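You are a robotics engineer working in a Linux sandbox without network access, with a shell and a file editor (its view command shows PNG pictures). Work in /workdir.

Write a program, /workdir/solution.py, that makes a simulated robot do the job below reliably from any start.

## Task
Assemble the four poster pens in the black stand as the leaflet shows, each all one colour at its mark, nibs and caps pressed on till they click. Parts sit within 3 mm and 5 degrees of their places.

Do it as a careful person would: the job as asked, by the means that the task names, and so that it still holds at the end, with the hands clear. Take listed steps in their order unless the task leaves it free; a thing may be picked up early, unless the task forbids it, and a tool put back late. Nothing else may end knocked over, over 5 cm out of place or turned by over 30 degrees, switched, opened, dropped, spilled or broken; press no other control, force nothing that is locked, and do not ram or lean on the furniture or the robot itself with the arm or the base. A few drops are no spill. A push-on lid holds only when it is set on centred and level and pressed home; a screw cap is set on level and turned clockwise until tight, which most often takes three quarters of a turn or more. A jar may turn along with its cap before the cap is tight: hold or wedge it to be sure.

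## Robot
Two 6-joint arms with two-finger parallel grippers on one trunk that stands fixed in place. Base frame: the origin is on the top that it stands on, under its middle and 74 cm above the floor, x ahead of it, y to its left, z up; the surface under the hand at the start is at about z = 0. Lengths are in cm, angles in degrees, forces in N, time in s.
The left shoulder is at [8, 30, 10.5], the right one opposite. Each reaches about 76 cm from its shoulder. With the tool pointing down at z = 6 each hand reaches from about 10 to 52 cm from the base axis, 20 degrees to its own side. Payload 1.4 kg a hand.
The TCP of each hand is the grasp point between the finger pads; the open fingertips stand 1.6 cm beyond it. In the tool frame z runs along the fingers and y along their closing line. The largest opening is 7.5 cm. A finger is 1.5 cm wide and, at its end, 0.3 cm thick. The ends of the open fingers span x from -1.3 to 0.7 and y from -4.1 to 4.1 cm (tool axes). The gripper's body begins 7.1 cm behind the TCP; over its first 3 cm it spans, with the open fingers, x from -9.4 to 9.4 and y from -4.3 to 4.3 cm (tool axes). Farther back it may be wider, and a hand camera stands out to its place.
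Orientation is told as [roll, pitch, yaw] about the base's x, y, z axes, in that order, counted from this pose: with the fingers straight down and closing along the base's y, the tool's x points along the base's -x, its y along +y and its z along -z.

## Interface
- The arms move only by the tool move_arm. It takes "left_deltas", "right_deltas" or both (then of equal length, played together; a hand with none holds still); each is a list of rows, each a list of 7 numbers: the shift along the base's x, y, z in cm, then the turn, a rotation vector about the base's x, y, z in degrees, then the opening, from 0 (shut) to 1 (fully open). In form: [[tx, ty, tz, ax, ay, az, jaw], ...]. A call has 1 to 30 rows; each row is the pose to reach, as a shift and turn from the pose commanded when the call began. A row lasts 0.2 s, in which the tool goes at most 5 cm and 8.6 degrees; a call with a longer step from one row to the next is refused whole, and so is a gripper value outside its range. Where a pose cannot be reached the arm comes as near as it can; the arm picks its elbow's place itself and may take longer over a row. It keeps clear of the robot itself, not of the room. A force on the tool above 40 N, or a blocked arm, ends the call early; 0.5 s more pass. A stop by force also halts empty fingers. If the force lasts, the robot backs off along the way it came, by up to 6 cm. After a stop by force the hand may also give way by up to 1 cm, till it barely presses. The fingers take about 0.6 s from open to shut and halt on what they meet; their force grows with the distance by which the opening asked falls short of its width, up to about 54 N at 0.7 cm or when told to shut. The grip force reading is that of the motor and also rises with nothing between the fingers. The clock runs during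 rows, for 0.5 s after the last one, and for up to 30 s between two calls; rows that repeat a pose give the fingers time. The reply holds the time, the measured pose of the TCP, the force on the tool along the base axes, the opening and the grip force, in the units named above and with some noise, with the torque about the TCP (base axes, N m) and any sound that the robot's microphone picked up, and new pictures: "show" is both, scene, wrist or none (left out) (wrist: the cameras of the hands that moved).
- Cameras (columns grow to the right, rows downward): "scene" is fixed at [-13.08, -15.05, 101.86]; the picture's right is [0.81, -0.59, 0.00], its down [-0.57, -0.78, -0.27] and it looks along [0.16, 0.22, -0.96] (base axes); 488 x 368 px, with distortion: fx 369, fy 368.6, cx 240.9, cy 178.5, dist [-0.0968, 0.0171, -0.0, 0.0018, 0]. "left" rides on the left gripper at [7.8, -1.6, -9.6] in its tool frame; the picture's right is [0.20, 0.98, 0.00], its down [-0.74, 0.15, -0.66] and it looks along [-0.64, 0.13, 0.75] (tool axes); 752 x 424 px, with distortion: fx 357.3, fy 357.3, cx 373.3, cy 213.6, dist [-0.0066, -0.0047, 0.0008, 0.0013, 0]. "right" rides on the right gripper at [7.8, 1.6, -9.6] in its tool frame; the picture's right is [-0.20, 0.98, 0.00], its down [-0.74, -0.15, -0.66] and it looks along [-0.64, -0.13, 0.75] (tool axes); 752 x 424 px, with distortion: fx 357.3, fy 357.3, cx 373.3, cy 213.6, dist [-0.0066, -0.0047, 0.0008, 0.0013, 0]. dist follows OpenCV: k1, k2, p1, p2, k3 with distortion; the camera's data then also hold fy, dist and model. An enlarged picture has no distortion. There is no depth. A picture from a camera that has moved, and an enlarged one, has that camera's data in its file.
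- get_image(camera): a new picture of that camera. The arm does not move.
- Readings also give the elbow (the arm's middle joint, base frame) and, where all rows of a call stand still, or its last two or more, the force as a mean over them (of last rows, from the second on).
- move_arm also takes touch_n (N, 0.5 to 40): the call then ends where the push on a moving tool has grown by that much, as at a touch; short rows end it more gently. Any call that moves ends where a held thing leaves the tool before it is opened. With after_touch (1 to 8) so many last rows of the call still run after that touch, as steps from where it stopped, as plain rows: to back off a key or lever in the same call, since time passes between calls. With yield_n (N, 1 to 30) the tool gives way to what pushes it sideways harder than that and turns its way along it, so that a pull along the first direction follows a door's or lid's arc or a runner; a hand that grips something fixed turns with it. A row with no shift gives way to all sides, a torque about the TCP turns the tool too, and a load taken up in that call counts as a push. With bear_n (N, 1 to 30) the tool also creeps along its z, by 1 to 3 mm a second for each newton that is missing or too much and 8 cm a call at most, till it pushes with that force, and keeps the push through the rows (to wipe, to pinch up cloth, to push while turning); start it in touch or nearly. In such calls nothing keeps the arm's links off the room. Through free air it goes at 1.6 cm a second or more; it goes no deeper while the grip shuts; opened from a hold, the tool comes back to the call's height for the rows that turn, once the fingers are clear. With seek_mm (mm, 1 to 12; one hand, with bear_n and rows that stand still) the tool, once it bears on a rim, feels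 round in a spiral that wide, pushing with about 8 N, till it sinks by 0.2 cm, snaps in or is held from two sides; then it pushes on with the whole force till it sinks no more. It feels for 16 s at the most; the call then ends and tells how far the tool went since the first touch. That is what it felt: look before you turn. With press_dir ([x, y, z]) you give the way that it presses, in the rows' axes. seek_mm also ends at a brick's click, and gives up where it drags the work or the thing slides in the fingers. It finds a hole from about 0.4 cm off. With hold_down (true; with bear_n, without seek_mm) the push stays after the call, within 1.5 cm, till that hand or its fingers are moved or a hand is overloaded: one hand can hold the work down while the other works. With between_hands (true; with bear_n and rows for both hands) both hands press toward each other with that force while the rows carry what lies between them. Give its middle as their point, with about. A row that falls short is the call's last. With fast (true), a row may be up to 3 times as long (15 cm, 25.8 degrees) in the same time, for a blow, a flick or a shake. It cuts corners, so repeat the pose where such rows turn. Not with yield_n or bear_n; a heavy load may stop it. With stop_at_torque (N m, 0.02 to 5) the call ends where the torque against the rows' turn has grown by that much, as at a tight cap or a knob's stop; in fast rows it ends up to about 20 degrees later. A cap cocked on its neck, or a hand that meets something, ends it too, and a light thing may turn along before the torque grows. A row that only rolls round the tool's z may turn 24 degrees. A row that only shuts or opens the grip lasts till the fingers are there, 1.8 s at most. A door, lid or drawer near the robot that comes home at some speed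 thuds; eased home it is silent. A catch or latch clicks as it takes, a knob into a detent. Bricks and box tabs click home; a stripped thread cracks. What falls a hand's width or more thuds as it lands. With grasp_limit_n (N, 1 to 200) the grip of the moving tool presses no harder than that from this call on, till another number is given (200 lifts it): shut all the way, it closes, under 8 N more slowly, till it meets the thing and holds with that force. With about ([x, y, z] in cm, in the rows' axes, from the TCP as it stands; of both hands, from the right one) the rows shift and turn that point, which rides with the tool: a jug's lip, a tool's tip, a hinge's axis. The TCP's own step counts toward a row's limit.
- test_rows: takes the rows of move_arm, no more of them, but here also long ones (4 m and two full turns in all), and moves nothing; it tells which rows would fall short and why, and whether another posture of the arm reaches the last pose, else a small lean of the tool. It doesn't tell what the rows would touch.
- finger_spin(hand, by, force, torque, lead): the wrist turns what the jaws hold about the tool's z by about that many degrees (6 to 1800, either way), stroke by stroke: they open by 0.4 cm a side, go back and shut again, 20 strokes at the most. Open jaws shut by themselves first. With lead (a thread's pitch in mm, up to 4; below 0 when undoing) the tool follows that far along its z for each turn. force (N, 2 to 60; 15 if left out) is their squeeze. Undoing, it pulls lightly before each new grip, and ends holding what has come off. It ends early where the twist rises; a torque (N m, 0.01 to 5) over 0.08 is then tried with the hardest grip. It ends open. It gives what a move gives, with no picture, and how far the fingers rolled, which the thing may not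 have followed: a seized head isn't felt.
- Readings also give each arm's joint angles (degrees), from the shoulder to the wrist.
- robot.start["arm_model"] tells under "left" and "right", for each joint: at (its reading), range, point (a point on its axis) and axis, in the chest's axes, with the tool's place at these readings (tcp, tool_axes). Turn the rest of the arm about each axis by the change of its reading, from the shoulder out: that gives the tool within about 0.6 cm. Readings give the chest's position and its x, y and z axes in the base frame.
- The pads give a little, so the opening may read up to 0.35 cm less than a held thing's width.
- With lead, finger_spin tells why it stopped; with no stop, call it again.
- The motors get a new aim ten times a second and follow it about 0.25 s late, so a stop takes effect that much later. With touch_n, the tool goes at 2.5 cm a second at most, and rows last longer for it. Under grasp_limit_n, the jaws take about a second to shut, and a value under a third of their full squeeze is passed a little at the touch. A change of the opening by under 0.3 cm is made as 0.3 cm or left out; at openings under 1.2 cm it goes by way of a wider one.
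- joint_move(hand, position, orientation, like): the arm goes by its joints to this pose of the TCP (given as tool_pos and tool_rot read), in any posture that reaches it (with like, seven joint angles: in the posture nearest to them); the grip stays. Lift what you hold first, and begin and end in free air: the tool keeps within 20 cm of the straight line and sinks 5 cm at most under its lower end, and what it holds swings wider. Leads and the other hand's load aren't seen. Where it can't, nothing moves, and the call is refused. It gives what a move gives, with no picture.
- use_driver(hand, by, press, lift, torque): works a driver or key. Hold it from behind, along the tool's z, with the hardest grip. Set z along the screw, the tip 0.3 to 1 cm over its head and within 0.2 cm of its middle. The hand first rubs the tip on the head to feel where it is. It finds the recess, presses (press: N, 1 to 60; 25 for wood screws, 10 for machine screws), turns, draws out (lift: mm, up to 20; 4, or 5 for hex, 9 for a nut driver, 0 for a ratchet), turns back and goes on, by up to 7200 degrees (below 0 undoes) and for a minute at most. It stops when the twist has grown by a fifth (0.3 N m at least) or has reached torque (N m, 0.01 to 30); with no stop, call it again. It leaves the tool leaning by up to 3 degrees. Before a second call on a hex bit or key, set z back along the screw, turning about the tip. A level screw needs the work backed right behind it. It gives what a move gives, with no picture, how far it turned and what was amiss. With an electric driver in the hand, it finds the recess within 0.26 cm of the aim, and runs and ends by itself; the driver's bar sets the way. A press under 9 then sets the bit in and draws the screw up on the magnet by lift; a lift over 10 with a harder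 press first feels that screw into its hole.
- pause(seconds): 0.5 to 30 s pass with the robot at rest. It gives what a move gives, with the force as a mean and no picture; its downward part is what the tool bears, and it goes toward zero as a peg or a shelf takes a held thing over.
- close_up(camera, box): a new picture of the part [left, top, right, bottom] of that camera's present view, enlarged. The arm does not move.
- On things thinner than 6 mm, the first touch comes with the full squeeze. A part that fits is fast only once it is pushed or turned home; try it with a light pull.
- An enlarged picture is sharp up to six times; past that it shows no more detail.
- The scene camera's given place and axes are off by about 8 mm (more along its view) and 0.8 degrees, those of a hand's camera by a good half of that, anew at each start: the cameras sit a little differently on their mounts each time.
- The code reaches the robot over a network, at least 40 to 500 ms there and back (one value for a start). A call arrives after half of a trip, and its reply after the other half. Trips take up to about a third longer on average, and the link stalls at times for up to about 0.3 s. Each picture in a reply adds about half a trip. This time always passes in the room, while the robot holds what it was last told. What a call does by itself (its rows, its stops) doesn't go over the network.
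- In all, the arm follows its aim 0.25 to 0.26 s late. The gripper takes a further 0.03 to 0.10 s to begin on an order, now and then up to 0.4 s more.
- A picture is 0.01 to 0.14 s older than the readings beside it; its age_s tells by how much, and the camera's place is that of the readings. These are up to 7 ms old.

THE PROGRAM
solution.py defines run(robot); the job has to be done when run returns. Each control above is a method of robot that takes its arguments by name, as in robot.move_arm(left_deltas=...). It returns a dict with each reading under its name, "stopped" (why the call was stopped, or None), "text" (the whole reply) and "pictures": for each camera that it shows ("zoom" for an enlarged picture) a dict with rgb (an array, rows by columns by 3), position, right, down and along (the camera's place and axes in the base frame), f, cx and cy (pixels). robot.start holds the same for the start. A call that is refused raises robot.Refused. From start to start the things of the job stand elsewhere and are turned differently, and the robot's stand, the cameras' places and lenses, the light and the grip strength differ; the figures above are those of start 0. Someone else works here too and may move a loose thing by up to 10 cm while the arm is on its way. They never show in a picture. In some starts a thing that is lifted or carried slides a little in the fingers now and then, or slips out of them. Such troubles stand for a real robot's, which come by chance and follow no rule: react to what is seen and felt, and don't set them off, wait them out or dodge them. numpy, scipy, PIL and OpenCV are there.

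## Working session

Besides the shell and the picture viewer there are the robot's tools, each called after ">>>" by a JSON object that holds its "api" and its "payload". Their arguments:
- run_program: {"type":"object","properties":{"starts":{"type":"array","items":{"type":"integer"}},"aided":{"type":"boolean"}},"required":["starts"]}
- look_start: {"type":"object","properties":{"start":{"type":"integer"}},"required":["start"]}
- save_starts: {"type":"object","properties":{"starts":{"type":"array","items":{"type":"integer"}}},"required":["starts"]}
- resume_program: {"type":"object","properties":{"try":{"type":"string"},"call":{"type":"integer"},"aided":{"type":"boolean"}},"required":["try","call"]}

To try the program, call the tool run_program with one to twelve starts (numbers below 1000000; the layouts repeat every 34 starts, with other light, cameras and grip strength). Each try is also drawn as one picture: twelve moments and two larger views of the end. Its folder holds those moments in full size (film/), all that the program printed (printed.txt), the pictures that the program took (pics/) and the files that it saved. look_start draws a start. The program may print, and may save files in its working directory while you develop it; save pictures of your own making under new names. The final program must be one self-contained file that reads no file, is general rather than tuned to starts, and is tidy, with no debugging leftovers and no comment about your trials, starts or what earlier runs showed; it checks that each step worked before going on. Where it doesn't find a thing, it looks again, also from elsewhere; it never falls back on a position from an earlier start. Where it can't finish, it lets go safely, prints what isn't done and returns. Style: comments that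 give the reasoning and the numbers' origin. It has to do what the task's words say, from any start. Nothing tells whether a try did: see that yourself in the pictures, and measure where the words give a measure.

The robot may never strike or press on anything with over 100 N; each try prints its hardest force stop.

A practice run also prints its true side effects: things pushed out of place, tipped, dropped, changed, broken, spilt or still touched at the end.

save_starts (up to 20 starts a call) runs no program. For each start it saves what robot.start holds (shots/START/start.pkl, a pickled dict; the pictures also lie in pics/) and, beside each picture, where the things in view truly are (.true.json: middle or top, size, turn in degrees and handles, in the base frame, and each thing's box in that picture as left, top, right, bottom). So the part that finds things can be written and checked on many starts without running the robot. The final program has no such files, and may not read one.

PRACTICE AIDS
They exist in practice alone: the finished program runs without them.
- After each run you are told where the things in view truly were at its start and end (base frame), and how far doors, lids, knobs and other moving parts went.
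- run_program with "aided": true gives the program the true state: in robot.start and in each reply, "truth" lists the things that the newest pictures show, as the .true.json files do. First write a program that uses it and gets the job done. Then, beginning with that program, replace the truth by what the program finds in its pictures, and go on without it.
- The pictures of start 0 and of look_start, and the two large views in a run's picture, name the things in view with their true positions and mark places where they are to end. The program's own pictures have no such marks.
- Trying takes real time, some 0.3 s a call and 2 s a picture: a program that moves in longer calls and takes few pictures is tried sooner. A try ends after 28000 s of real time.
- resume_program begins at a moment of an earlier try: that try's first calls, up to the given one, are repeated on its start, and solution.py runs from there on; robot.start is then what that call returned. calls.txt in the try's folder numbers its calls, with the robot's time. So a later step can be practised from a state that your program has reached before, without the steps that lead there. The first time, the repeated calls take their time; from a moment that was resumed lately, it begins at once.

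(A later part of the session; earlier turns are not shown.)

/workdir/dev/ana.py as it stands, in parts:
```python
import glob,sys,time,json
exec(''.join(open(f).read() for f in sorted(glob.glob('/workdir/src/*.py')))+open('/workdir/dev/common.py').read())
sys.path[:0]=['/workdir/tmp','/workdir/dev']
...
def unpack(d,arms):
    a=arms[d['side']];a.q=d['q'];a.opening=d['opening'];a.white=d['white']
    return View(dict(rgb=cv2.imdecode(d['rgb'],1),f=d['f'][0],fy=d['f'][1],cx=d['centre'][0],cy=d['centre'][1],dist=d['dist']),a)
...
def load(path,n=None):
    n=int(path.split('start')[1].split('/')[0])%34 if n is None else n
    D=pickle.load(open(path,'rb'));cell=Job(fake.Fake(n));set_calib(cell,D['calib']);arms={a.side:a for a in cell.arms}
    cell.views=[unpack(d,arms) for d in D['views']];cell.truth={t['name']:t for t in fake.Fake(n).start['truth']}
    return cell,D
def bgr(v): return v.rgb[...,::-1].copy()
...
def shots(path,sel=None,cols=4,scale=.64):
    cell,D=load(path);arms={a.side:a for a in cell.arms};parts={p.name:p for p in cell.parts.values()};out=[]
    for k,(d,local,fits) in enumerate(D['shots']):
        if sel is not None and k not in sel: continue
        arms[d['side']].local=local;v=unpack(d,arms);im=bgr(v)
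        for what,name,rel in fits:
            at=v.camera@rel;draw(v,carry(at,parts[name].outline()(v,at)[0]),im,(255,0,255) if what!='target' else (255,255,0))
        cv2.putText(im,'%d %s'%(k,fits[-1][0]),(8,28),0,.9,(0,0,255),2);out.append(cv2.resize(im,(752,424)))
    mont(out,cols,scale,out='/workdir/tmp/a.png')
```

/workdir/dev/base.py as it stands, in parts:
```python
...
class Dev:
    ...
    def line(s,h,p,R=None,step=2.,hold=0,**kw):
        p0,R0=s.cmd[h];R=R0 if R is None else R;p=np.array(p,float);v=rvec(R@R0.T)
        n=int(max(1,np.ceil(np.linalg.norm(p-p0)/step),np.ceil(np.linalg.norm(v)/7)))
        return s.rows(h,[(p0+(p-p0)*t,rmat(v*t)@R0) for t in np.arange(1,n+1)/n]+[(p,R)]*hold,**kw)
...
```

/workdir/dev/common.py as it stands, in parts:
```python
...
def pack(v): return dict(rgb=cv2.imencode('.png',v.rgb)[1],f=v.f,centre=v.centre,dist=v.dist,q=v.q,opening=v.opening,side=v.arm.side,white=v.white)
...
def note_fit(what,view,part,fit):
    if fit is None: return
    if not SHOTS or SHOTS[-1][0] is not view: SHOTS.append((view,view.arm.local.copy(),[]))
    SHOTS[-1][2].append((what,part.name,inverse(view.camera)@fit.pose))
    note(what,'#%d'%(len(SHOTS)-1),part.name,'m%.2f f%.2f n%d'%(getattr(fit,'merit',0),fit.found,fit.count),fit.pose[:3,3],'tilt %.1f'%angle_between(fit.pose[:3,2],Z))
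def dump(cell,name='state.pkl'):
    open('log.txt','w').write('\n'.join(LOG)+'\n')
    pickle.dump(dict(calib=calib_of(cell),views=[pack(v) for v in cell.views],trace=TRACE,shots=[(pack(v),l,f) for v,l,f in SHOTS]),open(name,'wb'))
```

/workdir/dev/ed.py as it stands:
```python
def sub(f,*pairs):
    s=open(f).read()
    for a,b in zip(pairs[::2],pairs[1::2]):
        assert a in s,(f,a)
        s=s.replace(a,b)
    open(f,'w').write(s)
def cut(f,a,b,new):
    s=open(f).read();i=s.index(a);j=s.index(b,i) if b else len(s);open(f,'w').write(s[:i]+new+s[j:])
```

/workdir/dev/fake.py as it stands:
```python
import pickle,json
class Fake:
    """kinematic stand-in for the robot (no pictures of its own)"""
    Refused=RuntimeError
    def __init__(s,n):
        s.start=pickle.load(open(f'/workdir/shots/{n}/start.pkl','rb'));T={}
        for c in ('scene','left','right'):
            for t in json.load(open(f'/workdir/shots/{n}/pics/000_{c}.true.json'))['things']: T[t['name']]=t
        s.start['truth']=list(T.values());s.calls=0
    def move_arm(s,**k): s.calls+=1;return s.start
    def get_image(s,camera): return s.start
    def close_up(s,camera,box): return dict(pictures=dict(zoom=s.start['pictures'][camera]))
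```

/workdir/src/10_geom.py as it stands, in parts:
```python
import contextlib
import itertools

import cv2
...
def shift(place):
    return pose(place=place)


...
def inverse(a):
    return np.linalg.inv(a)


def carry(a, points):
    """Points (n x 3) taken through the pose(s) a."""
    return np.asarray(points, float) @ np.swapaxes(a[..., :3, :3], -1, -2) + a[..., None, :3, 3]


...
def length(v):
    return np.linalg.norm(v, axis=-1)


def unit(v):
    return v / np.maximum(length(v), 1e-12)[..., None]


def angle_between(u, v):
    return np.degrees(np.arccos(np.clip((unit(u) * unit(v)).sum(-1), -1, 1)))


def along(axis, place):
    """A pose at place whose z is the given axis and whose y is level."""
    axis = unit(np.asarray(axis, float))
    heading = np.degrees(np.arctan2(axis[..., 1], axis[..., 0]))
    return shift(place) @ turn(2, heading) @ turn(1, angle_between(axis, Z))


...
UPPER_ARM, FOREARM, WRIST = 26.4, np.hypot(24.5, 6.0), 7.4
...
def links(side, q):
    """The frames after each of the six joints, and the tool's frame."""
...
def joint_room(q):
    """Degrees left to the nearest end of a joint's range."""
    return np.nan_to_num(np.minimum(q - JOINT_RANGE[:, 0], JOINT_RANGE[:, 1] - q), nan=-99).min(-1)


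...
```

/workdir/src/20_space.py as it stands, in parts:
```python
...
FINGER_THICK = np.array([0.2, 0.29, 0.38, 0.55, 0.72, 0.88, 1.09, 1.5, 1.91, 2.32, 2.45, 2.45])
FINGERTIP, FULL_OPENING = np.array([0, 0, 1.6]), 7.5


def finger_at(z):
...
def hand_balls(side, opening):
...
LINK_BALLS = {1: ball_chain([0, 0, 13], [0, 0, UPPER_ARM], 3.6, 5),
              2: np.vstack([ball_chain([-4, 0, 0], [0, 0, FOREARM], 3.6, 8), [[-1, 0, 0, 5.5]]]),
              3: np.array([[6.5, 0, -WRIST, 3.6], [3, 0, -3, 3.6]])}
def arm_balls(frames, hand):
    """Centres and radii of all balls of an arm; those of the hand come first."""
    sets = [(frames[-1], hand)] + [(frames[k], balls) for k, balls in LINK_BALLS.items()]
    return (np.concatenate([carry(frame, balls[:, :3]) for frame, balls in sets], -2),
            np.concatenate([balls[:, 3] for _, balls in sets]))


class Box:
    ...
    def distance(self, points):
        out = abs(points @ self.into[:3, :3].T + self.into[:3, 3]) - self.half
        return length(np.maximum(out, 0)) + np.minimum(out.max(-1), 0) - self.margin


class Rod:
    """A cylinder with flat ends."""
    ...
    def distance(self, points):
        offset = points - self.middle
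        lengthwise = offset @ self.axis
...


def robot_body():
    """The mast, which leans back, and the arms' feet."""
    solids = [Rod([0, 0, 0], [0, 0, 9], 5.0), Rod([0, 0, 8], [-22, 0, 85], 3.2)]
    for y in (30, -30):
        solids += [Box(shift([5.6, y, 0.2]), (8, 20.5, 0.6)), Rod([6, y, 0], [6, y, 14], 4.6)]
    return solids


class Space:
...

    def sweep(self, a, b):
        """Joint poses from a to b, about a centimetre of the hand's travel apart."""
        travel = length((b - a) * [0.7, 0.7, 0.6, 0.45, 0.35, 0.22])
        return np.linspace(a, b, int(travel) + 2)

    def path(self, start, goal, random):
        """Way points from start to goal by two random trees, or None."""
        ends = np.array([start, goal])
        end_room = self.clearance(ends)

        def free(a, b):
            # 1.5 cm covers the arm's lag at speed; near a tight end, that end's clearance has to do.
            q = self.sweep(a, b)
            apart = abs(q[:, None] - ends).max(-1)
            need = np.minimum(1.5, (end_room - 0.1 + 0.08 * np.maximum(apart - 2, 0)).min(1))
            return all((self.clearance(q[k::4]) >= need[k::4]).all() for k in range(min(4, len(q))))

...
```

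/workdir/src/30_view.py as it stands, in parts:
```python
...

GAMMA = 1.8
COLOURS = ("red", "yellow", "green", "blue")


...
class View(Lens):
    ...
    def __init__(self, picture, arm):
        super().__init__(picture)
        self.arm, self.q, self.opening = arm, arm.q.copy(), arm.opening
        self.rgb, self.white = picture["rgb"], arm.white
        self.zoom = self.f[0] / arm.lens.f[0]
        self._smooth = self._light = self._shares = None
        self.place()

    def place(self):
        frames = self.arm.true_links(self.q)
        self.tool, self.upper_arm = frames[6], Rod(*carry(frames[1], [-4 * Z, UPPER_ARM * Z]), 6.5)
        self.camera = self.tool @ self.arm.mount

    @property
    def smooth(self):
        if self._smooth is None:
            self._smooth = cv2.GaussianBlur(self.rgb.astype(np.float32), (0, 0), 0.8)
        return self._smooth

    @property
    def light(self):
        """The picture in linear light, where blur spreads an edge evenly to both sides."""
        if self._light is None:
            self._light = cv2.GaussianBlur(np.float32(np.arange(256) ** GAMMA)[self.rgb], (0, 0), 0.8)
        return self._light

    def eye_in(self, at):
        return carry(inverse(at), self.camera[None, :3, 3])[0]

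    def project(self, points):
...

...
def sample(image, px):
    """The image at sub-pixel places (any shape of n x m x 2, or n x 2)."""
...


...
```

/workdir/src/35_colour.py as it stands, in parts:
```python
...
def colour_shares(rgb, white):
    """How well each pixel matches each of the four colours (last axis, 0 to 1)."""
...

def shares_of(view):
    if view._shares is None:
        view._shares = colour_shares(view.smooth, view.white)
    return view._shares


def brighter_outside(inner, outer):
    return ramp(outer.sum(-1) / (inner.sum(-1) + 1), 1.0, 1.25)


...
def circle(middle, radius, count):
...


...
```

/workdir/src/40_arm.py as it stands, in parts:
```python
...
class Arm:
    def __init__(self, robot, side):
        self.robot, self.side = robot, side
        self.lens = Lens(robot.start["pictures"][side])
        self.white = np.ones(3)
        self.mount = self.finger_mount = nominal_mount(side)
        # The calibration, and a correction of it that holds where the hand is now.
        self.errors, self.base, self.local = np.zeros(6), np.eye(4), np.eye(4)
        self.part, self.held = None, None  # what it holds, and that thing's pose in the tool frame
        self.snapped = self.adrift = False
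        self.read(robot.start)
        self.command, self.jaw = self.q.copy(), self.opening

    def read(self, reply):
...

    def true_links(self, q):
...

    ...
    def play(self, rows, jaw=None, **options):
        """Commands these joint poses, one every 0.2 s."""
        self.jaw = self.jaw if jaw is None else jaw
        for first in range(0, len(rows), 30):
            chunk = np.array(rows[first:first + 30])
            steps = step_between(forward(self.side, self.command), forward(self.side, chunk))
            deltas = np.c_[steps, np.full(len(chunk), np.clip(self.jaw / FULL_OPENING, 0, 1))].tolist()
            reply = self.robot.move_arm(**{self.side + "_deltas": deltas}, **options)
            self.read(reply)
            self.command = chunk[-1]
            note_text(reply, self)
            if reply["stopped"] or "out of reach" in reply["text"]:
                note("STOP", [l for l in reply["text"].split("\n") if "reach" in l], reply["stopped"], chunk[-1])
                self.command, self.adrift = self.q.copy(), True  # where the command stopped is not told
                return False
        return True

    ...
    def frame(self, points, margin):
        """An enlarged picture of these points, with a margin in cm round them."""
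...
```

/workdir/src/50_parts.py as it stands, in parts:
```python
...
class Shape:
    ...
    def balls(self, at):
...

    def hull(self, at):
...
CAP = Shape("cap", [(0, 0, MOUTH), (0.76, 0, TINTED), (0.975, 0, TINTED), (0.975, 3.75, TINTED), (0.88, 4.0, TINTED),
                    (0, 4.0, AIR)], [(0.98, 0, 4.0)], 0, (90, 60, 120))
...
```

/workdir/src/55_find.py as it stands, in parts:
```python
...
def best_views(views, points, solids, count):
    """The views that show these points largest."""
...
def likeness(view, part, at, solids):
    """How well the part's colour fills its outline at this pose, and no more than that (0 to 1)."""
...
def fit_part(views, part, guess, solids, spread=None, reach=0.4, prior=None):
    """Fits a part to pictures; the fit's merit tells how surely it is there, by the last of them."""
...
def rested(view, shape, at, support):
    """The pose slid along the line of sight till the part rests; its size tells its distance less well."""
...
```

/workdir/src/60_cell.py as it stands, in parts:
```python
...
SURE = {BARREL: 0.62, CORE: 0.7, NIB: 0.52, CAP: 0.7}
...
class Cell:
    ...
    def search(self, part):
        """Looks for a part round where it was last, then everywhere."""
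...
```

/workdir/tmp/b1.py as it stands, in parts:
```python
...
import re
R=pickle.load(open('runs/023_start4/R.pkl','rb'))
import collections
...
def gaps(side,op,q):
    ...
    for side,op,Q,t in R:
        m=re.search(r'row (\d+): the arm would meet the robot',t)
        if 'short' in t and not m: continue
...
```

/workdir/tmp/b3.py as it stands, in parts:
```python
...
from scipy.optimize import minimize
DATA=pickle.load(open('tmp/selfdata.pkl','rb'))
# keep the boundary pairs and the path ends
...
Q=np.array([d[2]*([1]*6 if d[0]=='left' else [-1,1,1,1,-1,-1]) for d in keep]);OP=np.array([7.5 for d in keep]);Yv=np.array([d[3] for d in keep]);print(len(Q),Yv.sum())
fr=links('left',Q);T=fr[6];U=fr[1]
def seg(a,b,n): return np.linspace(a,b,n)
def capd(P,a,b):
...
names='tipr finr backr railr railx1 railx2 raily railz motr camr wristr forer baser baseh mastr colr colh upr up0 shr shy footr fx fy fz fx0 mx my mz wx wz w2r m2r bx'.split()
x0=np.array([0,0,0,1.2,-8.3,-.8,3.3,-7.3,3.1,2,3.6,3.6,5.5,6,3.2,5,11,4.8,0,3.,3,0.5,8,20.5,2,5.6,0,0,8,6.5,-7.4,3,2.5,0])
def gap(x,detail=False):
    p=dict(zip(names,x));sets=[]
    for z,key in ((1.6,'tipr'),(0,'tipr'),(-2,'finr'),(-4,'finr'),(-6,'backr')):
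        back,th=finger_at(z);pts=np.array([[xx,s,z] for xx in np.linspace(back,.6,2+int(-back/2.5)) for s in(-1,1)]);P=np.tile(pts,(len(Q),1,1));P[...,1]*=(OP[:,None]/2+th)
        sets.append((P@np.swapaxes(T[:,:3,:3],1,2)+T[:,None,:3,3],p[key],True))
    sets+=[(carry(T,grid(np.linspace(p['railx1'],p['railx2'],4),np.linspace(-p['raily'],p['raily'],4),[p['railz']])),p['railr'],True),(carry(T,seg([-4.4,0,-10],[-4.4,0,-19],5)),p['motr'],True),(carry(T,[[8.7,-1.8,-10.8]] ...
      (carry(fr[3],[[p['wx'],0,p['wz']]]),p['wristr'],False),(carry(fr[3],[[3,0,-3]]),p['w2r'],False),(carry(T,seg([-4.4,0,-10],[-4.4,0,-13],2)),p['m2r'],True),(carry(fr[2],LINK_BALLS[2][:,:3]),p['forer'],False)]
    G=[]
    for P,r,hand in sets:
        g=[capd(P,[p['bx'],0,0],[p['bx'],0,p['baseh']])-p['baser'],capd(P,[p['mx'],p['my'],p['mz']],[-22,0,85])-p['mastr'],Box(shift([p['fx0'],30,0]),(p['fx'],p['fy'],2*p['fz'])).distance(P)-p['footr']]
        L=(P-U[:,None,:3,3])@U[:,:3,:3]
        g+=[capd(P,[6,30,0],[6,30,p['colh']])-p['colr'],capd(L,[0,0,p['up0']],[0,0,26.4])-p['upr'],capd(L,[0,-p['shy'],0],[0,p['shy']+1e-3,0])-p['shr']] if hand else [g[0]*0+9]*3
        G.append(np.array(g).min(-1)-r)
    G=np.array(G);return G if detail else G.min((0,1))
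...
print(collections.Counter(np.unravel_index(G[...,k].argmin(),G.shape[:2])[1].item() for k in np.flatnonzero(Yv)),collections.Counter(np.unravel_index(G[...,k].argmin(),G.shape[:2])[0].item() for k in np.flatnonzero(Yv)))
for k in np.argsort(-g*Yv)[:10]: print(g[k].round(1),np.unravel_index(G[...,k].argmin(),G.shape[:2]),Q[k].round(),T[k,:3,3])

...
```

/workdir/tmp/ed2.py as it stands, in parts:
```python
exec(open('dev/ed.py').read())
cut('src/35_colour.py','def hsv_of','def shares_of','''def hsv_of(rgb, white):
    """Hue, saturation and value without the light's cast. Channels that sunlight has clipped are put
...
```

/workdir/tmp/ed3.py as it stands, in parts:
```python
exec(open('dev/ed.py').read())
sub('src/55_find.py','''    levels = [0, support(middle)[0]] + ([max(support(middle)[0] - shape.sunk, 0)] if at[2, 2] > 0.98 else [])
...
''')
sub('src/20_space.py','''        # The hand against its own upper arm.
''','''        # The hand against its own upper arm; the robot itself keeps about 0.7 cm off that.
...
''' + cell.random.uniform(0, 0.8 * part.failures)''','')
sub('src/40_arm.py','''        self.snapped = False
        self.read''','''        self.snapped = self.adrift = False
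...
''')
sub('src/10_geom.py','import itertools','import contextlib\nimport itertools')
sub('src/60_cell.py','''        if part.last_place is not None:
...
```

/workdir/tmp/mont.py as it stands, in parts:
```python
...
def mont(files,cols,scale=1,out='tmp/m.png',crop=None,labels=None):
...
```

>>> {"api": "run_program", "payload": {"starts": [4]}}

```text
start 4: the program ran to its end; ended at 322 s after 705 calls; force stops 0; side effects: none; picture: runs/024_start4/film.png
truly, at the start (base frame, cm): iron pen stand middle [24.0, 11.9, 1.9], turned 79.0 degrees; red pen barrel middle [21.6, 33.0, 5.2], turned -90.0 degrees; red ink core middle [16.4, 38.0, 4.6], turned -90.0 degrees; yellow pen barrel middle [21.6, 43.0, 5.2], turned -90.0 degrees; green pen barrel middle [21.6, 28.0, 5.2], turned -90.0 degrees; green ink core middle [16.4, 43.0, 4.6], turned -90.0 degrees; blue pen barrel middle [21.6, 38.0, 5.2], turned -90.0 degrees; blue ink core middle [16.4, 33.0, 4.6], turned -90.0 degrees; red pen nib middle [16.4, -19.0, 2.7], turned -90.0 degrees; red pen cap middle [21.6, -4.0, 3.4], turned -90.0 degrees; yellow pen nib middle [16.4, -9.0, 2.7], turned -90.0 degrees; yellow pen cap middle [21.6, -14.0, 3.4], turned -90.0 degrees; green pen nib middle [16.4, -4.0, 2.7], turned -90.0 degrees; green pen cap middle [23.6, -23.2, 1.0], turned -96.0 degrees; blue pen cap middle [21.6, -9.0, 3.4], turned -90.0 degrees; barrel rack middle [19.0, 35.5, 1.2], turned -90.0 degrees
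truly, at the end (base frame, cm): iron pen stand middle [24.0, 11.9, 1.9], turned 79.0 degrees; red pen barrel middle [21.6, 33.0, 5.2], turned -90.0 degrees; red ink core middle [16.4, 38.0, 4.6], turned -90.0 degrees; yellow pen barrel middle [21.6, 43.0, 5.2], turned -90.0 degrees; green pen barrel middle [21.6, 28.0, 5.2], turned -90.0 degrees; green ink core middle [16.4, 43.0, 4.6], turned -90.0 degrees; blue pen barrel middle [21.6, 38.0, 5.2], turned -90.0 degrees; blue ink core middle [16.4, 33.0, 4.6], turned -90.0 degrees; red pen nib middle [16.4, -19.0, 2.7], turned -90.0 degrees; red pen cap middle [21.6, -4.0, 3.4], turned -90.0 degrees; yellow pen nib middle [16.4, -9.0, 2.7], turned -90.0 degrees; yellow pen cap middle [21.6, -14.0, 3.4], turned -90.0 degrees; green pen nib middle [16.4, -4.0, 2.7], turned -90.0 degrees; green pen cap middle [23.6, -23.2, 1.0], turned -96.0 degrees; blue pen cap middle [21.6, -9.0, 3.4], turned -90.0 degrees; pen set leaflet middle [44.1, 7.3, 13.3], turned -90.0 degrees
```

```bash
cd /workdir && python3 - <<'E'
import pickle,re,numpy as np
DATA=[]
for f,op in (('runs/023_start4/R.pkl',7.5),('runs/024_start4/R.pkl',2.7)):
  for side,_,rows,t in pickle.load(open(f,'rb')):
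    m=re.search(r'row (\d+): the arm would meet the robot',t)
    if 'short' in t and not m: continue
    k=int(m.group(1))-1 if m else 29
    if k<=11: continue
    rows=rows*([1]*6 if side=='left' else [-1,1,1,1,-1,-1])
    DATA+=[(op,rows[k-1],0),(op,rows[k],1)] if m else [(op,rows[29],0)]
pickle.dump(DATA,open('tmp/selfdata2.pkl','wb'))
s=open('tmp/b3.py').read()
a=s.index("DATA=pickle");b=s.index("fr=links")
s=s[:a]+"DATA=pickle.load(open('tmp/selfdata2.pkl','rb'));Q=np.array([d[1] for d in DATA]);OP=np.array([d[0] for d in DATA]);Yv=np.array([d[2] for d in DATA]);print(len(Q),Yv.sum())\n"+s[b:]
s=s.replace("m2r bx'","m2r bx cx cy cz motx'").replace("3,2.5,0])","3,2.5,0,8.7,-1.8,-10.8,-4.4])").replace("[[8.7,-1.8,-10.8]]","[[p['cx'],p['cy'],p['cz']]]").replace("seg([-4.4,0,-10],[-4.4,0,-19],5)","seg([p['motx'],0,-10],[-4.4,0,-19],5)")
s=s.replace("Box(shift([p['fx0'],30,0]),(p['fx'],p['fy'],2*p['fz'])).distance(P)","Box(shift([p['fx0'],30,0]),(p['fx'],p['fy'],2*p['fz'])).distance(np.stack([P[...,0],abs(P[...,1]),P[...,2]],-1))").replace("g+=[capd(P,[6,30,0],[6,30,p['colh']])-p['colr'],","g+=[capd(np.stack([P[...,0],abs(P[...,1]),P[...,2]],-1),[6,30,0],[6,30,p['colh']])-p['colr'],").replace("[:10]: print","[:14]: print").replace("Q[k].round(),T[k,:3,3])","Q[k].round(),T[k,:3,3],OP[k])")
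open('tmp/b4.py','w').write(s)
E
time python3 tmp/b4.py | sed 's/np.int64//g'
```

```text
Traceback (most recent call last):
  File "<stdin>", line 10, in <module>
IndexError: index 29 is out of bounds for axis 0 with size 29
python3.13: can't open file '/workdir/tmp/b4.py': [Errno 2] No such file or directory

real	0m0.022s
user	0m0.021s
sys	0m0.004s
```

```bash
cd /workdir && python3 - <<'E'
import pickle,re,numpy as np
DATA=[]
for f,op in (('runs/023_start4/R.pkl',7.5),('runs/024_start4/R.pkl',2.7)):
  for side,_,rows,t in pickle.load(open(f,'rb')):
    m=re.search(r'row (\d+): the arm would meet the robot',t)
    if 'short' in t and not m: continue
    k=int(m.group(1))-1 if m else 29
    if k<=11: continue
    rows=rows*([1]*6 if side=='left' else [-1,1,1,1,-1,-1])
    DATA+=[(op,rows[k-1],0),(op,rows[k],1)] if m else [(op,rows[-1],0)]
pickle.dump(DATA,open('tmp/selfdata2.pkl','wb'))
s=open('tmp/b3.py').read()
a=s.index("DATA=pickle");b=s.index("fr=links")
s=s[:a]+"DATA=pickle.load(open('tmp/selfdata2.pkl','rb'));Q=np.array([d[1] for d in DATA]);OP=np.array([d[0] for d in DATA]);Yv=np.array([d[2] for d in DATA]);print(len(Q),Yv.sum())\n"+s[b:]
s=s.replace("m2r bx'","m2r bx cx cy cz motx'").replace("3,2.5,0])","3,2.5,0,8.7,-1.8,-10.8,-4.4])").replace("[[8.7,-1.8,-10.8]]","[[p['cx'],p['cy'],p['cz']]]").replace("seg([-4.4,0,-10],[-4.4,0,-19],5)","seg([p['motx'],0,-10],[-4.4,0,-19],5)")
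s=s.replace("Box(shift([p['fx0'],30,0]),(p['fx'],p['fy'],2*p['fz'])).distance(P)","Box(shift([p['fx0'],30,0]),(p['fx'],p['fy'],2*p['fz'])).distance(np.stack([P[...,0],abs(P[...,1]),P[...,2]],-1))").replace("g+=[capd(P,[6,30,0],[6,30,p['colh']])-p['colr'],","g+=[capd(np.stack([P[...,0],abs(P[...,1]),P[...,2]],-1),[6,30,0],[6,30,p['colh']])-p['colr'],").replace("[:10]: print","[:14]: print").replace("Q[k].round(),T[k,:3,3])","Q[k].round(),T[k,:3,3],OP[k])")
open('tmp/b4.py','w').write(s)
E
time python3 tmp/b4.py | sed 's/np.int64//g'
```

```text
1693 541
{'tipr': -0.16, 'finr': -0.01, 'backr': 0.04, 'railr': 1.27, 'railx1': -8.09, 'railx2': -0.55, 'raily': 2.88, 'railz': -7.59, 'motr': 2.37, 'camr': 1.27, 'wristr': 3.42, 'forer': 3.36, 'baser': 5.43, 'baseh': 4.11, 'mastr': 2.02, 'colr': 4.46, 'colh': 10.86, 'upr': 4.53, 'up0': -0.48, 'shr': 2.3, 'shy': 3.71, 'footr': 1.23, 'fx': 6.22, 'fy': 18.64, 'fz': 4.96, 'fx0': 5.6, 'mx': -0.28, 'my': -0.12, 'mz': 7.92, 'wx': 6.56, 'wz': -6.15, 'w2r': 3.0, 'm2r': 2.42, 'bx': -0.48, 'cx': 8.58, 'cy': -1.95, 'cz': -11.28, 'motx': -6.6}
0 [-1.41 -0.47 -0.09  0.39  1.69  2.53  3.64]
1 [-1.47 -0.87 -0.4  -0.05  0.31  0.65  1.27]
Counter({4: 235, 2: 108, 0: 107, 1: 59, 5: 25, 3: 7}) Counter({4: 130, 7: 122, 3: 98, 5: 61, 2: 54, 0: 46, 1: 20, 8: 8, 6: 2})
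1.3 ((0), (0)) [-99. -21. 127.  48.  20.  34.] [ 5.15  4.72 11.37] 7.5
1.3 ((4), (0)) [-85.  -3. 130.  50. -11. -75.] [9.17 6.29 2.29] 2.7
1.2 ((4), (0)) [-84.  19. 104.  58.  -8. -98.] [11.43 -4.24  2.54] 2.7
1.0 ((4), (0)) [ -83.    9.  118.   55.   -6. -110.] [12.15  0.59  1.99] 7.5
1.0 ((5), (1)) [-89.  15.  96.  69.  -8. -90.] [ 8.4  -3.66  8.58] 7.5
0.9 ((3), (0)) [-84.  28.  94.  60. -16. -96.] [ 9.67 -7.99  1.27] 7.5
0.9 ((7), (0)) [-72.   4. 124.  49.  19.  79.] [15.81  4.37  2.05] 7.5
0.9 ((5), (1)) [-88.  13.  96.  71. -18. -88.] [ 6.46 -3.08  9.54] 7.5
0.9 ((0), (0)) [-81. -12. 130.  20. -27. -27.] [ 5.53 -4.05 10.63] 7.5
0.8 ((7), (0)) [-77.   4. 123.  58.  20. 104.] [13.58  4.95  2.39] 7.5
0.7 ((0), (0)) [-101.  -42.  154.   11.   23.   14.] [ 6.16  3.06 10.42] 7.5
0.6 ((0), (0)) [-76.   9. 106.  78. -16.  50.] [ 4.06  5.69 10.53] 7.5
0.6 ((7), (2)) [-73. -29. 152.  22.  11.  16.] [14.53  8.54  3.06] 2.7
0.6 ((8), (1)) [-96.  -1. 136.  59.  44. -70.] [18.61 11.17  8.05] 7.5
[[ 3.9  8.4 14.6 20.7 19.8 22.1]
 [ 3.6  7.3 13.5 19.6 18.4 20.6]
 [ 3.7  6.2 11.9 18.  16.5 18.6]
 [ 4.6  5.8 10.5 16.6 14.7 16.8]
 [ 5.9  5.6  9.4 15.1 13.  15. ]
 [ 6.5  6.3  8.7 13.8 11.5 13.6]
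 [ 9.   9.2 12.6 11.4  9.8 12.1]
 [15.1 18.5 -0.9  5.1  3.6  6.2]
 [16.1 12.5 17.7  5.6  5.6  5.6]
 [18.2 15.  16.1  6.   6.   6. ]
 [ 8.9 10.  11.1 13.1 11.1 13.5]
 [20.1 17.3 15.1  5.6  5.6  5.6]] [[ 0.09  0.99 -0.06  9.36]
 [ 0.73 -0.11 -0.68  5.5 ]
 [-0.68  0.02 -0.73  3.72]
 [ 0.    0.    0.    1.  ]]
real	1m58.583s
user	2m0.250s
sys	0m0.156s
```

```bash
cd /workdir && cp -r src tmp/src_v1 && python3 - <<'E'
exec(open('dev/ed.py').read())
sub('src/10_geom.py','import contextlib\n','import contextlib\nimport functools\n')
cut('src/20_space.py','def robot_body():','    def sweep(','''def capsule(start, end, radius):
    start, end = np.asarray(start, float), np.asarray(end, float)
    return Box(along(end - start, (start + end) / 2), (0, 0, length(end - start)), radius)


def robot_body():
    """The mast, which leans back, and the arms' feet."""
    solids = [Rod([0, 0, 0], [0, 0, 9], 5.0), Rod([0, 0, 8], [-22, 0, 85], 2.4)]
    for y in (30, -30):
        solids += [Box(shift([5.6, y, 0.2]), (8, 20.5, 0.6)), Rod([6, y, 0], [6, y, 14], 4.2)]
    return solids


# Where the robot refuses to go, judging by its readings (mapped with test_rows): round the mast and
# the feet, and round the upper arm in that one's frame.
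BARRED = [Box(shift([-0.3, 0, 0]), (6, 6, 14), 2.6), capsule([0, 0, 8], [-22, 0, 85], 2.3)]
BARRED += [solid for y in (30, -30) for solid in (Box(shift([5.6, y, 0]), (6.2, 18.6, 10), 1.2), capsule([6, y, 0], [6, y, 11], 4.4))]
BARRED_ARM = [capsule([0, 0, -0.5], [0, 0, UPPER_ARM], 4.4), capsule([0, -3.7, 0], [0, 3.7, 0], 2.3)]


def least_gap(centres, radii, solids, room):
    """For each cloud of balls: its distance from the solids, where that is less than room."""
    centres, room = centres.astype(np.float32), room.copy()
    low, high = centres.min(1) - radii.max(), centres.max(1) + radii.max()
    for solid in solids:
        near = length(solid.middle - np.clip(solid.middle, low, high)) < solid.span + room
        if near.any():
            room[near] = np.minimum(room[near], (solid.distance(centres[near]) - radii).min(1))
    return room


class Space:
    """Clearance of one arm, with a given opening and what it holds, among fixed solids."""

    FAR = 3.0  # more clearance than this is of no interest

    def __init__(self, arm, opening, solids, loaded):
        self.arm, self.solids, self.bare = arm, solids, hand_balls(arm.side, opening)
        self.hand = np.vstack([self.bare, arm.part.shape.balls(arm.held)]) if loaded else self.bare

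    def clearance(self, q, fingertips=True):
        q = np.atleast_2d(q)
        room = np.full(len(q), -9.0)
        valid = np.flatnonzero(joint_room(q) > 0)
        for first in range(0, len(valid), 200):
            chunk = valid[first:first + 200]
            hand = self.hand if fingertips else self.hand[self.hand[:, 2] < -1.5]
            room[chunk] = np.minimum(self.from_things(q[chunk], hand), self.from_barred(q[chunk]))
        return room

    def from_things(self, q, hand):
        room = np.full(len(q), self.FAR)
        for centres, radii in arm_balls(self.arm.true_links(q), hand):
            room = least_gap(centres, radii, self.solids, np.minimum(room, (centres[..., 2] - radii).min(1)))
        return room

    def from_barred(self, q):
        """The barred room has its own margin, so the distance from it counts double."""
        frames = links(self.arm.side, q)
        hand, arm = arm_balls(frames, self.bare)
        room = least_gap(carry(inverse(frames[1]), hand[0]), hand[1], BARRED_ARM, np.full(len(q), self.FAR / 2))
        room = least_gap(*hand, BARRED, least_gap(*arm, BARRED[:2], room))
        for refused in self.arm.refused:
            room = np.minimum(room, length((q - refused) * HAND_TRAVEL) - 1.5)
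        return 2 * room

''')
sub('src/20_space.py','''    """Centres and radii of all balls of an arm; those of the hand come first."""
    sets = [(frames[-1], hand)] + [(frames[k], balls) for k, balls in LINK_BALLS.items()]
    return (np.concatenate([carry(frame, balls[:, :3]) for frame, balls in sets], -2),
            np.concatenate([balls[:, 3] for _, balls in sets]))
''','''    """Centres and radii of the hand's balls, and of the other links' balls."""
    centres = np.concatenate([carry(frames[k], balls[:, :3]) for k, balls in LINK_BALLS.items()], -2)
    return (carry(frames[-1], hand[:, :3]), hand[:, 3]), (centres, np.vstack(list(LINK_BALLS.values()))[:, 3])
''','''length((b - a) * [0.7, 0.7, 0.6, 0.45, 0.35, 0.22])''','length((b - a) * HAND_TRAVEL)',
'FINGERTIP, FULL_OPENING = np.array([0, 0, 1.6]), 7.5\n','FINGERTIP, FULL_OPENING = np.array([0, 0, 1.6]), 7.5\nHAND_TRAVEL = np.array([0.7, 0.7, 0.6, 0.45, 0.35, 0.22])  # the most, in cm for a degree of each joint\n')
# views: caches
cut('src/30_view.py','        self._smooth = self._light','    def eye_in','''        self.place()

    def place(self):
        frames = self.arm.true_links(self.q)
        self.tool, self.upper_arm = frames[6], Rod(*carry(frames[1], [0 * Z, UPPER_ARM * Z]), 3.9)
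        self.camera = self.tool @ self.arm.mount

    @property
    @functools.lru_cache(CACHED_VIEWS)
    def smooth(self):
        return cv2.GaussianBlur(self.rgb.astype(np.float32), (0, 0), 0.8)

    @property
    @functools.lru_cache(CACHED_VIEWS)
    def light(self):
        """The picture in linear light, where blur spreads an edge evenly to both sides."""
        return cv2.GaussianBlur(np.float32(np.arange(256) ** GAMMA)[self.rgb], (0, 0), 0.8)

''')
sub('src/30_view.py','GAMMA = 1.8\n','GAMMA = 1.8\nCACHED_VIEWS = 12\n')
cut('src/35_colour.py','def shares_of','def brighter_outside','''@functools.lru_cache(CACHED_VIEWS)
def shares_of(view):
    return colour_shares(view.smooth, view.white)


''')
sub('src/40_arm.py','''        self.snapped = self.adrift = False
''','''        self.snapped = self.adrift = False
        self.refused = []  # postures at which the robot would not go on
''','''                self.command, self.adrift = self.q.copy(), True''','''                self.refused += [self.q.copy()] * ("robot's body" in reply["text"])
                self.command, self.adrift = self.q.copy(), True''')
E
cat tmp/mont.py
```

```text
import sys,cv2,numpy as np
def mont(files,cols,scale=1,out='tmp/m.png',crop=None,labels=None):
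    ims=[]
    for i,f in enumerate(files):
        im=cv2.imread(f) if isinstance(f,str) else f
        if crop: im=im[crop[1]:crop[3],crop[0]:crop[2]]
        im=cv2.resize(im,None,fx=scale,fy=scale,interpolation=cv2.INTER_CUBIC if scale>1 else cv2.INTER_AREA)
        if labels: cv2.putText(im,str(labels[i]),(3,14),0,0.5,(255,0,255),1)
        ims.append(im)
    h=max(i.shape[0] for i in ims);w=max(i.shape[1] for i in ims)
    rows=(len(ims)+cols-1)//cols
    M=np.zeros((rows*h,cols*w,3),np.uint8)
    for k,im in enumerate(ims):
        M[k//cols*h:k//cols*h+im.shape[0],k%cols*w:k%cols*w+im.shape[1]]=im
    cv2.imwrite(out,M)
```

```bash
cd /workdir && python3 - <<'E'
exec(open('dev/ed.py').read())
cut('src/20_space.py','    def clearance(','    def from_things','''    def gaps(self, q, fingertips=True):
        """For each posture: its distances from the things and from the barred room."""
        q = np.atleast_2d(q)
        room = np.full((len(q), 2), -9.0)
        valid = np.flatnonzero(joint_room(q) > 0)
        hand = self.hand if fingertips else self.hand[self.hand[:, 2] < -1.5]
        for first in range(0, len(valid), 200):
            chunk = valid[first:first + 200]
            room[chunk] = np.c_[self.from_things(q[chunk], hand), self.from_barred(q[chunk])]
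        return room

    def clearance(self, q, fingertips=True):
        return self.gaps(q, fingertips).min(1)

''')
sub('src/20_space.py','end_room = self.clearance(ends)','end_room = self.gaps(ends)','apart = abs(q[:, None] - ends).max(-1)','apart = abs(q[:, None] - ends).max(-1, keepdims=True)','all((self.clearance(q[k::4]) >= need','all((self.gaps(q[k::4]) >= need')
sub('dev/common.py',"if not SHOTS or SHOTS[-1][0] is not view: SHOTS.append((view,view.arm.local.copy(),[]))","if not hasattr(view,'shot'): view.shot=1;SHOTS.append((pack(view),view.arm.local.copy(),[]))","shots=[(pack(v),l,f) for v,l,f in SHOTS]","shots=SHOTS")
E
cat > tmp/c1.py <<'E'
exec(open('/workdir/dev/ana.py').read())
nm={'barrel':'pen barrel','core':'ink core','nib':'pen nib','cap':'pen cap'}
for run in ('020_start7','021_start7','021_start4','020_start17'):
    cell,D=load('runs/%s/state.pkl'%run);arms={a.side:a for a in cell.arms};parts={p.name:p for p in cell.parts.values()}
    for p in parts.values(): p.pose=None;p.fitted=False
    nv=len(cell.views);print(run,nv)
    for k,(d,local,fits) in enumerate(D['shots']):
        if fits[0][0]!='seen': break
        v=unpack(d,arms)
        for what,name,rel in fits:
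            part=parts[name];at=v.camera@rel;solids=cell.solids([part]);m=fit_part([v],part,at,solids,reach=.1).merit
            if m<.35: continue
            at=rested(v,part.shape,at,cell.support);mid=carry(at,[part.shape.length/2*Z])[0]
            W=[w for w in cell.views[:22] if angle_between(w.camera[:3,3]-mid,v.camera[:3,3]-mid)>25]
            W=best_views(W,part.shape.hull(at)[::8],solids,4)
            F=[fit_part([w],part,at,solids,[.25]*3+[3]*2,.5) for w in W]
            t=cell.truth.get(COLOURS[part.colour]+' '+nm[part.shape.name])
            print('  %2d %-14s m%.2f t%3d err %4s'%(k,name,m,angle_between(at[:3,2],Z),t and '%.1f'%length(mid[:2]-t['centre'][:2])),' '.join('%.2f/%.2f'%(likeness(w,part,f.pose,solids),f.found) for w,f in zip(W,F)))
            if m>SURE[part.shape]: part.pose=at
E
python3 tmp/c1.py
```

```text
020_start7 72
   0 red barrel     m0.59 t  0 err  1.0 0.87/0.66 0.71/0.28 0.85/0.61 0.61/0.29
   0 green barrel   m0.39 t  0 err  0.9 0.60/0.58 0.83/0.73 0.77/0.72 0.78/0.71
   0 red core       m0.58 t  0 err  1.2 0.71/0.52 0.79/0.55 0.34/0.06 0.76/0.58
   0 blue core      m0.72 t  0 err  1.1 0.78/0.56 0.79/0.51 0.79/0.57 0.80/0.75
   0 red cap        m0.49 t  0 err None 0.00/0.00 0.00/0.00 0.00/0.00 0.00/0.00
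   1 blue barrel    m0.71 t  0 err  1.2 0.75/0.46 0.76/0.77 0.79/0.74 0.55/0.29
   1 green core     m0.39 t 76 err  8.2 0.00/0.00 0.00/0.00 0.00/0.00
   1 red cap        m0.82 t 57 err None 0.00/0.00 0.00/0.00 0.00/0.00 0.01/0.00
   1 yellow cap     m0.42 t  0 err 66.1 0.00/0.00 0.00/0.00 0.00/0.00
   2 yellow core    m0.90 t  2 err  1.0 0.77/0.45 0.88/0.74 0.89/0.71 0.82/0.73
   3 red core       m0.81 t179 err  1.2 0.71/0.55 0.77/0.57 0.79/0.61 0.77/0.58
   3 green core     m0.37 t 87 err  8.0 0.00/0.00 0.00/0.00 0.00/0.00
   4 red barrel     m0.78 t  0 err  0.5 0.88/0.74 0.68/0.24 0.66/0.32 0.84/0.76
   4 green barrel   m0.70 t  1 err  0.5 0.58/0.56 0.60/0.54 0.51/0.23 0.55/0.20
   4 blue cap       m0.53 t141 err 41.1 0.00/0.00 0.00/0.00 0.00/0.00 0.00/0.00
   5 green core     m0.76 t  0 err  0.7 0.74/0.67 0.70/0.61 0.76/0.62
   6 blue cap       m0.55 t 58 err 41.5 0.00/0.00 0.00/0.00 0.00/0.00 0.00/0.00
   7 yellow barrel  m0.57 t  1 err  1.2 0.59/0.47 0.80/0.72
   7 yellow cap     m0.42 t 82 err 58.6 0.23/0.07 0.25/0.08
   9 yellow cap     m0.93 t  0 err  0.8 0.71/0.64 0.95/0.91 0.96/0.90 0.96/0.98
   9 green cap      m0.89 t  0 err  0.8 0.85/0.95 0.88/0.93 0.94/0.88 0.95/0.93
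   9 blue cap       m0.98 t 90 err  0.8 0.97/1.00 0.97/1.00 0.95/1.00 0.96/1.00
   9 red nib        m0.86 t  0 err  0.9 0.67/0.84 0.79/0.91 0.72/0.90 0.65/0.76
   9 yellow nib     m0.84 t  0 err  0.9 0.65/0.72 0.69/0.97 0.66/0.83 0.71/0.87
   9 blue nib       m0.79 t  0 err  0.9 0.74/0.93 0.74/0.89 0.59/0.70 0.59/0.82
  12 green nib      m0.75 t100 err None 0.47/0.81 0.26/0.87 0.81/0.77 0.79/0.83
021_start7 52
   0 yellow cap     m0.96 t  0 err  0.6 0.95/0.96 0.96/0.99 0.95/0.89 0.95/0.97
   0 green cap      m0.44 t 58 err  0.9 0.63/0.28 0.49/0.08 0.54/0.11 0.55/0.14
   0 blue cap       m0.91 t 87 err  0.7 0.96/0.99 0.96/0.76 0.95/0.94 0.94/0.97
   0 red nib        m0.74 t  0 err  0.6 0.64/0.82 0.73/0.96 0.67/0.79 0.76/0.89
   0 yellow nib     m0.66 t  0 err  0.7 0.69/0.71 0.68/0.92 0.65/0.75 0.71/0.85
   0 blue nib       m0.60 t  0 err  0.7 0.77/0.93 0.53/0.88 0.75/0.93 0.61/0.89
   1 yellow core    m0.93 t  0 err  1.0 0.94/0.92 0.87/0.87 0.95/0.94 0.94/0.90
   1 blue core      m0.46 t 87 err  3.7 0.31/0.17 0.22/0.11 0.29/0.17 0.21/0.20
   2 green cap      m0.72 t  0 err  0.6 0.95/1.00 0.90/0.91 0.92/1.00 0.86/0.95
   3 green barrel   m0.82 t  0 err  1.0 0.82/0.93 0.63/0.68 0.74/0.79 0.83/0.84
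   4 red barrel     m0.40 t 67 err 29.7 0.61/0.23 0.60/0.26 0.59/0.19 0.49/0.21
   4 red cap        m0.90 t 76 err None 0.95/0.72 0.95/0.93 0.94/0.87 0.94/0.75
   5 green cap      m0.87 t  0 err  0.6 0.91/0.91 0.86/0.92 0.91/0.92 0.94/1.00
   6 red core       m0.37 t 72 err  6.5 0.46/0.25 0.38/0.21 0.36/0.16 0.36/0.22
   7 green nib      m0.73 t 96 err None 0.45/0.88 0.78/0.87 0.24/0.75 0.79/0.78
   8 red barrel     m0.87 t  0 err  0.8 0.96/0.89 0.95/0.94 0.91/0.88 0.84/0.77
   8 blue core      m0.92 t  0 err  0.8 0.94/0.94 0.91/0.99 0.86/0.93 0.92/1.00
   9 blue barrel    m0.93 t  0 err  0.6 0.85/0.97 0.86/0.88 0.92/0.91 0.94/0.86
   9 red core       m0.79 t  0 err  0.6 0.97/0.96 0.96/1.00 0.88/0.97 0.69/0.84
   9 green core     m0.97 t179 err  0.7 0.85/0.95 0.88/0.97 0.76/1.00 0.55/0.77
  10 yellow barrel  m0.39 t  0 err  0.7 0.74/0.77 0.91/0.69 0.88/0.88 0.77/0.77
  11 yellow barrel  m0.38 t  1 err  0.7 0.68/0.70 0.91/0.67 0.78/0.76 0.17/0.22
  12 yellow barrel  m0.76 t  0 err  0.8 0.74/0.79 0.69/0.72 0.78/0.78 0.18/0.25
021_start4 33
   0 red barrel     m0.41 t179 err 36.7 0.31/0.10 0.32/0.00 0.35/0.00 0.36/0.01
   0 red cap        m0.97 t  0 err  0.5 0.95/1.00 0.95/0.99 0.97/1.00 0.97/1.00
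   0 yellow cap     m0.67 t 57 err  0.4 0.58/0.14 0.63/0.11 0.63/0.22 0.60/0.33
   0 blue cap       m0.96 t  0 err  0.5 0.93/0.92 0.95/0.97 0.96/1.00 0.97/1.00
   0 yellow nib     m0.80 t  0 err  0.5 0.72/0.94 0.66/0.77 0.71/0.93 0.65/0.82
   0 green nib      m0.73 t  0 err  0.6 0.59/0.96 0.61/0.95 0.52/0.86 0.62/0.94
   0 blue nib       m0.46 t 99 err None 0.85/0.64 0.78/0.94 0.62/0.50 0.82/0.74
   1 yellow barrel  m0.44 t179 err 55.7 0.19/0.01 0.16/0.04 0.24/0.02 0.53/0.09
   1 yellow cap     m0.98 t  0 err  0.5 0.96/0.72 0.98/0.88 0.94/0.97 0.97/0.74
   2 blue nib       m0.93 t 98 err None 0.85/0.63 0.78/0.94 0.84/0.46 0.80/0.74
   3 red barrel     m0.46 t100 err  3.7 0.19/0.06 0.27/0.15 0.00/0.00 0.36/0.18
   3 blue barrel    m0.49 t  1 err  0.7 0.75/0.55 0.71/0.73 0.78/0.82 0.80/0.66
   3 red core       m0.44 t 87 err  5.7 0.26/0.05 0.30/0.16 0.00/0.00 0.39/0.06
   3 yellow core    m0.93 t  0 err None 0.94/0.85 0.94/0.90 0.96/0.89 0.94/0.92
   3 blue core      m0.96 t  0 err  0.6 0.95/0.91 0.90/0.95 0.90/0.97 0.91/0.99
   4 red nib        m0.82 t  0 err  0.5 0.69/0.91 0.72/0.92 0.69/0.87 0.73/0.90
   5 green cap      m0.84 t 86 err  0.4 0.95/0.80 0.95/0.89 0.94/0.89 0.96/1.00
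   6 red barrel     m0.73 t  0 err  0.7 0.94/0.92 0.67/0.61 0.94/0.80 0.91/0.90
   6 green barrel   m0.66 t  0 err  0.7 0.88/0.93 0.83/0.78 0.85/0.83 0.88/0.83
   7 green core     m0.84 t  0 err  0.8 0.95/0.96 0.90/0.90 0.89/0.91 0.82/0.96
   8 yellow barrel  m0.60 t  0 err  0.5 0.90/0.83 0.74/0.54 0.70/0.42 0.76/0.60
   8 blue barrel    m0.85 t  0 err  0.5 0.75/0.57 0.72/0.73 0.79/0.83 0.93/0.85
   8 red core       m0.74 t  0 err  0.6 0.97/0.94 0.93/0.99 0.94/0.95 0.94/1.00
   9 yellow barrel  m0.63 t  0 err  1.0 0.44/0.26 0.73/0.56 0.70/0.40 0.75/0.61
020_start17 25
   0 green barrel   m0.65 t  0 err  0.7 0.94/0.91 0.91/0.87 0.90/0.83 0.88/0.93
   0 red core       m0.38 t  0 err  8.0 0.73/0.41 0.73/0.41 0.75/0.57 0.53/0.24
   0 yellow core    m0.92 t  0 err  0.7 0.95/0.92 0.95/0.95 0.96/0.96 0.90/1.00
   1 yellow cap     m0.46 t 92 err  1.3 0.57/0.22 0.42/0.04 0.54/0.11 0.56/0.23
   1 red nib        m0.88 t100 err  0.7 0.66/0.99 0.76/0.81 0.47/0.59 0.00/0.63
   1 yellow nib     m0.80 t  0 err  0.6 0.78/0.76 0.64/0.82 0.68/0.83 0.63/0.90
   1 green nib      m0.55 t  0 err  0.6 0.67/0.72 0.63/0.93 0.62/0.86 0.52/0.75
   1 blue nib       m0.70 t  0 err  0.7 0.86/0.91 0.65/0.74 0.71/0.95 0.63/0.92
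   2 yellow barrel  m0.35 t110 err 59.2 0.40/0.06 0.41/0.00 0.38/0.19 0.50/0.04
   2 red cap        m0.98 t  0 err  0.7 0.81/0.84 0.96/0.95 0.97/1.00 0.96/1.00
   2 yellow cap     m0.96 t  1 err  0.7 0.97/0.85 0.95/0.98 0.96/0.92 0.95/0.97
   2 green cap      m0.87 t  0 err  0.8 0.77/0.99 0.94/1.00 0.96/0.89 0.94/1.00
   2 blue cap       m0.98 t  0 err  0.7 0.91/0.92 0.91/0.98 0.96/0.96 0.96/1.00
   3 blue barrel    m0.95 t  0 err  0.7 0.66/0.65 0.95/0.97 0.76/0.76 0.78/0.69
   3 red core       m0.95 t  0 err  0.7 0.97/0.90 0.96/0.92 0.58/0.51 0.87/0.98
   3 blue core      m0.95 t  0 err  0.8 0.96/0.91 0.96/1.00 0.87/0.73 0.88/0.97
   4 yellow barrel  m0.65 t  1 err  0.7 0.91/0.72 0.96/0.97 0.83/0.88 0.64/0.44
   4 green core     m0.95 t  0 err None 0.96/0.92 0.90/0.94 0.78/0.83 0.85/1.00
   5 red barrel     m0.96 t  0 err  1.0 0.94/0.87 0.79/0.61 0.88/0.94 0.90/0.88
```

```bash
cd /workdir && cat > tmp/c2.py <<'E'
exec(open('/workdir/dev/ana.py').read())
out=[]
def profile(v,at):
    eye=v.eye_in(at);end=CAP.length*(eye[2]>CAP.length/2);cos=abs(unit(eye-end*Z)[2])
    r=np.arange(.3,1.06,.02);P=carry(at,np.array([circle(end*Z,x,48)[0] for x in r]).reshape(-1,3));px=v.project(P).reshape(len(r),48,2)
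    I=np.log(sample(v.smooth,px)+10)
    return cos,end,r,I,px
for run in sys.argv[1:]:
    cell,D=load('runs/%s/state.pkl'%run);arms={a.side:a for a in cell.arms};parts={p.name:p for p in cell.parts.values()}
    for k,(d,local,fits) in enumerate(D['shots']):
        fits=[f for f in fits if 'cap' in f[1] and f[0] in('seen','inspect','near')]
        if not fits: continue
        arms[d['side']].local=local;v=unpack(d,arms)
        for what,name,rel in fits:
            part=parts[name];f=fit_part([v],part,v.camera@rel,[],reach=.1)
            if f.merit<.55: continue
            cos,end,r,I,px=profile(v,f.pose)
            if cos<.15: continue
            c=px[0].mean(0);s=55/ (np.ptp(px[-1],axis=0).max()/2)
            im=cv2.warpAffine(bgr(v),np.c_[s*np.eye(2),70-s*c],(140,140),flags=cv2.INTER_CUBIC)
            g=np.median(length(I[2:]-I[:-2]),1);pl=np.zeros((50,140,3),np.uint8)
            cv2.polylines(pl,[np.c_[(r[1:-1]-.3)*180,49-np.minimum(g*200,49)].astype(np.int32)],0,(255,255,255));
            for x in(.76,.88): cv2.line(pl,(int((x-.3)*180),0),(int((x-.3)*180),6),(0,0,255))
            cv2.putText(im,'%.2f %s %d'%(cos,'top' if end else 'MOUTH',55/s),(2,12),0,.4,(255,255,255));out.append(np.vstack([im,pl]))
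print(len(out));mont(out[:72],12,1,out='/workdir/tmp/a.png')
E
python3 tmp/c2.py 020_start7 021_start7 021_start4 020_start17 019_start4 019_start17
```

```text
32
```

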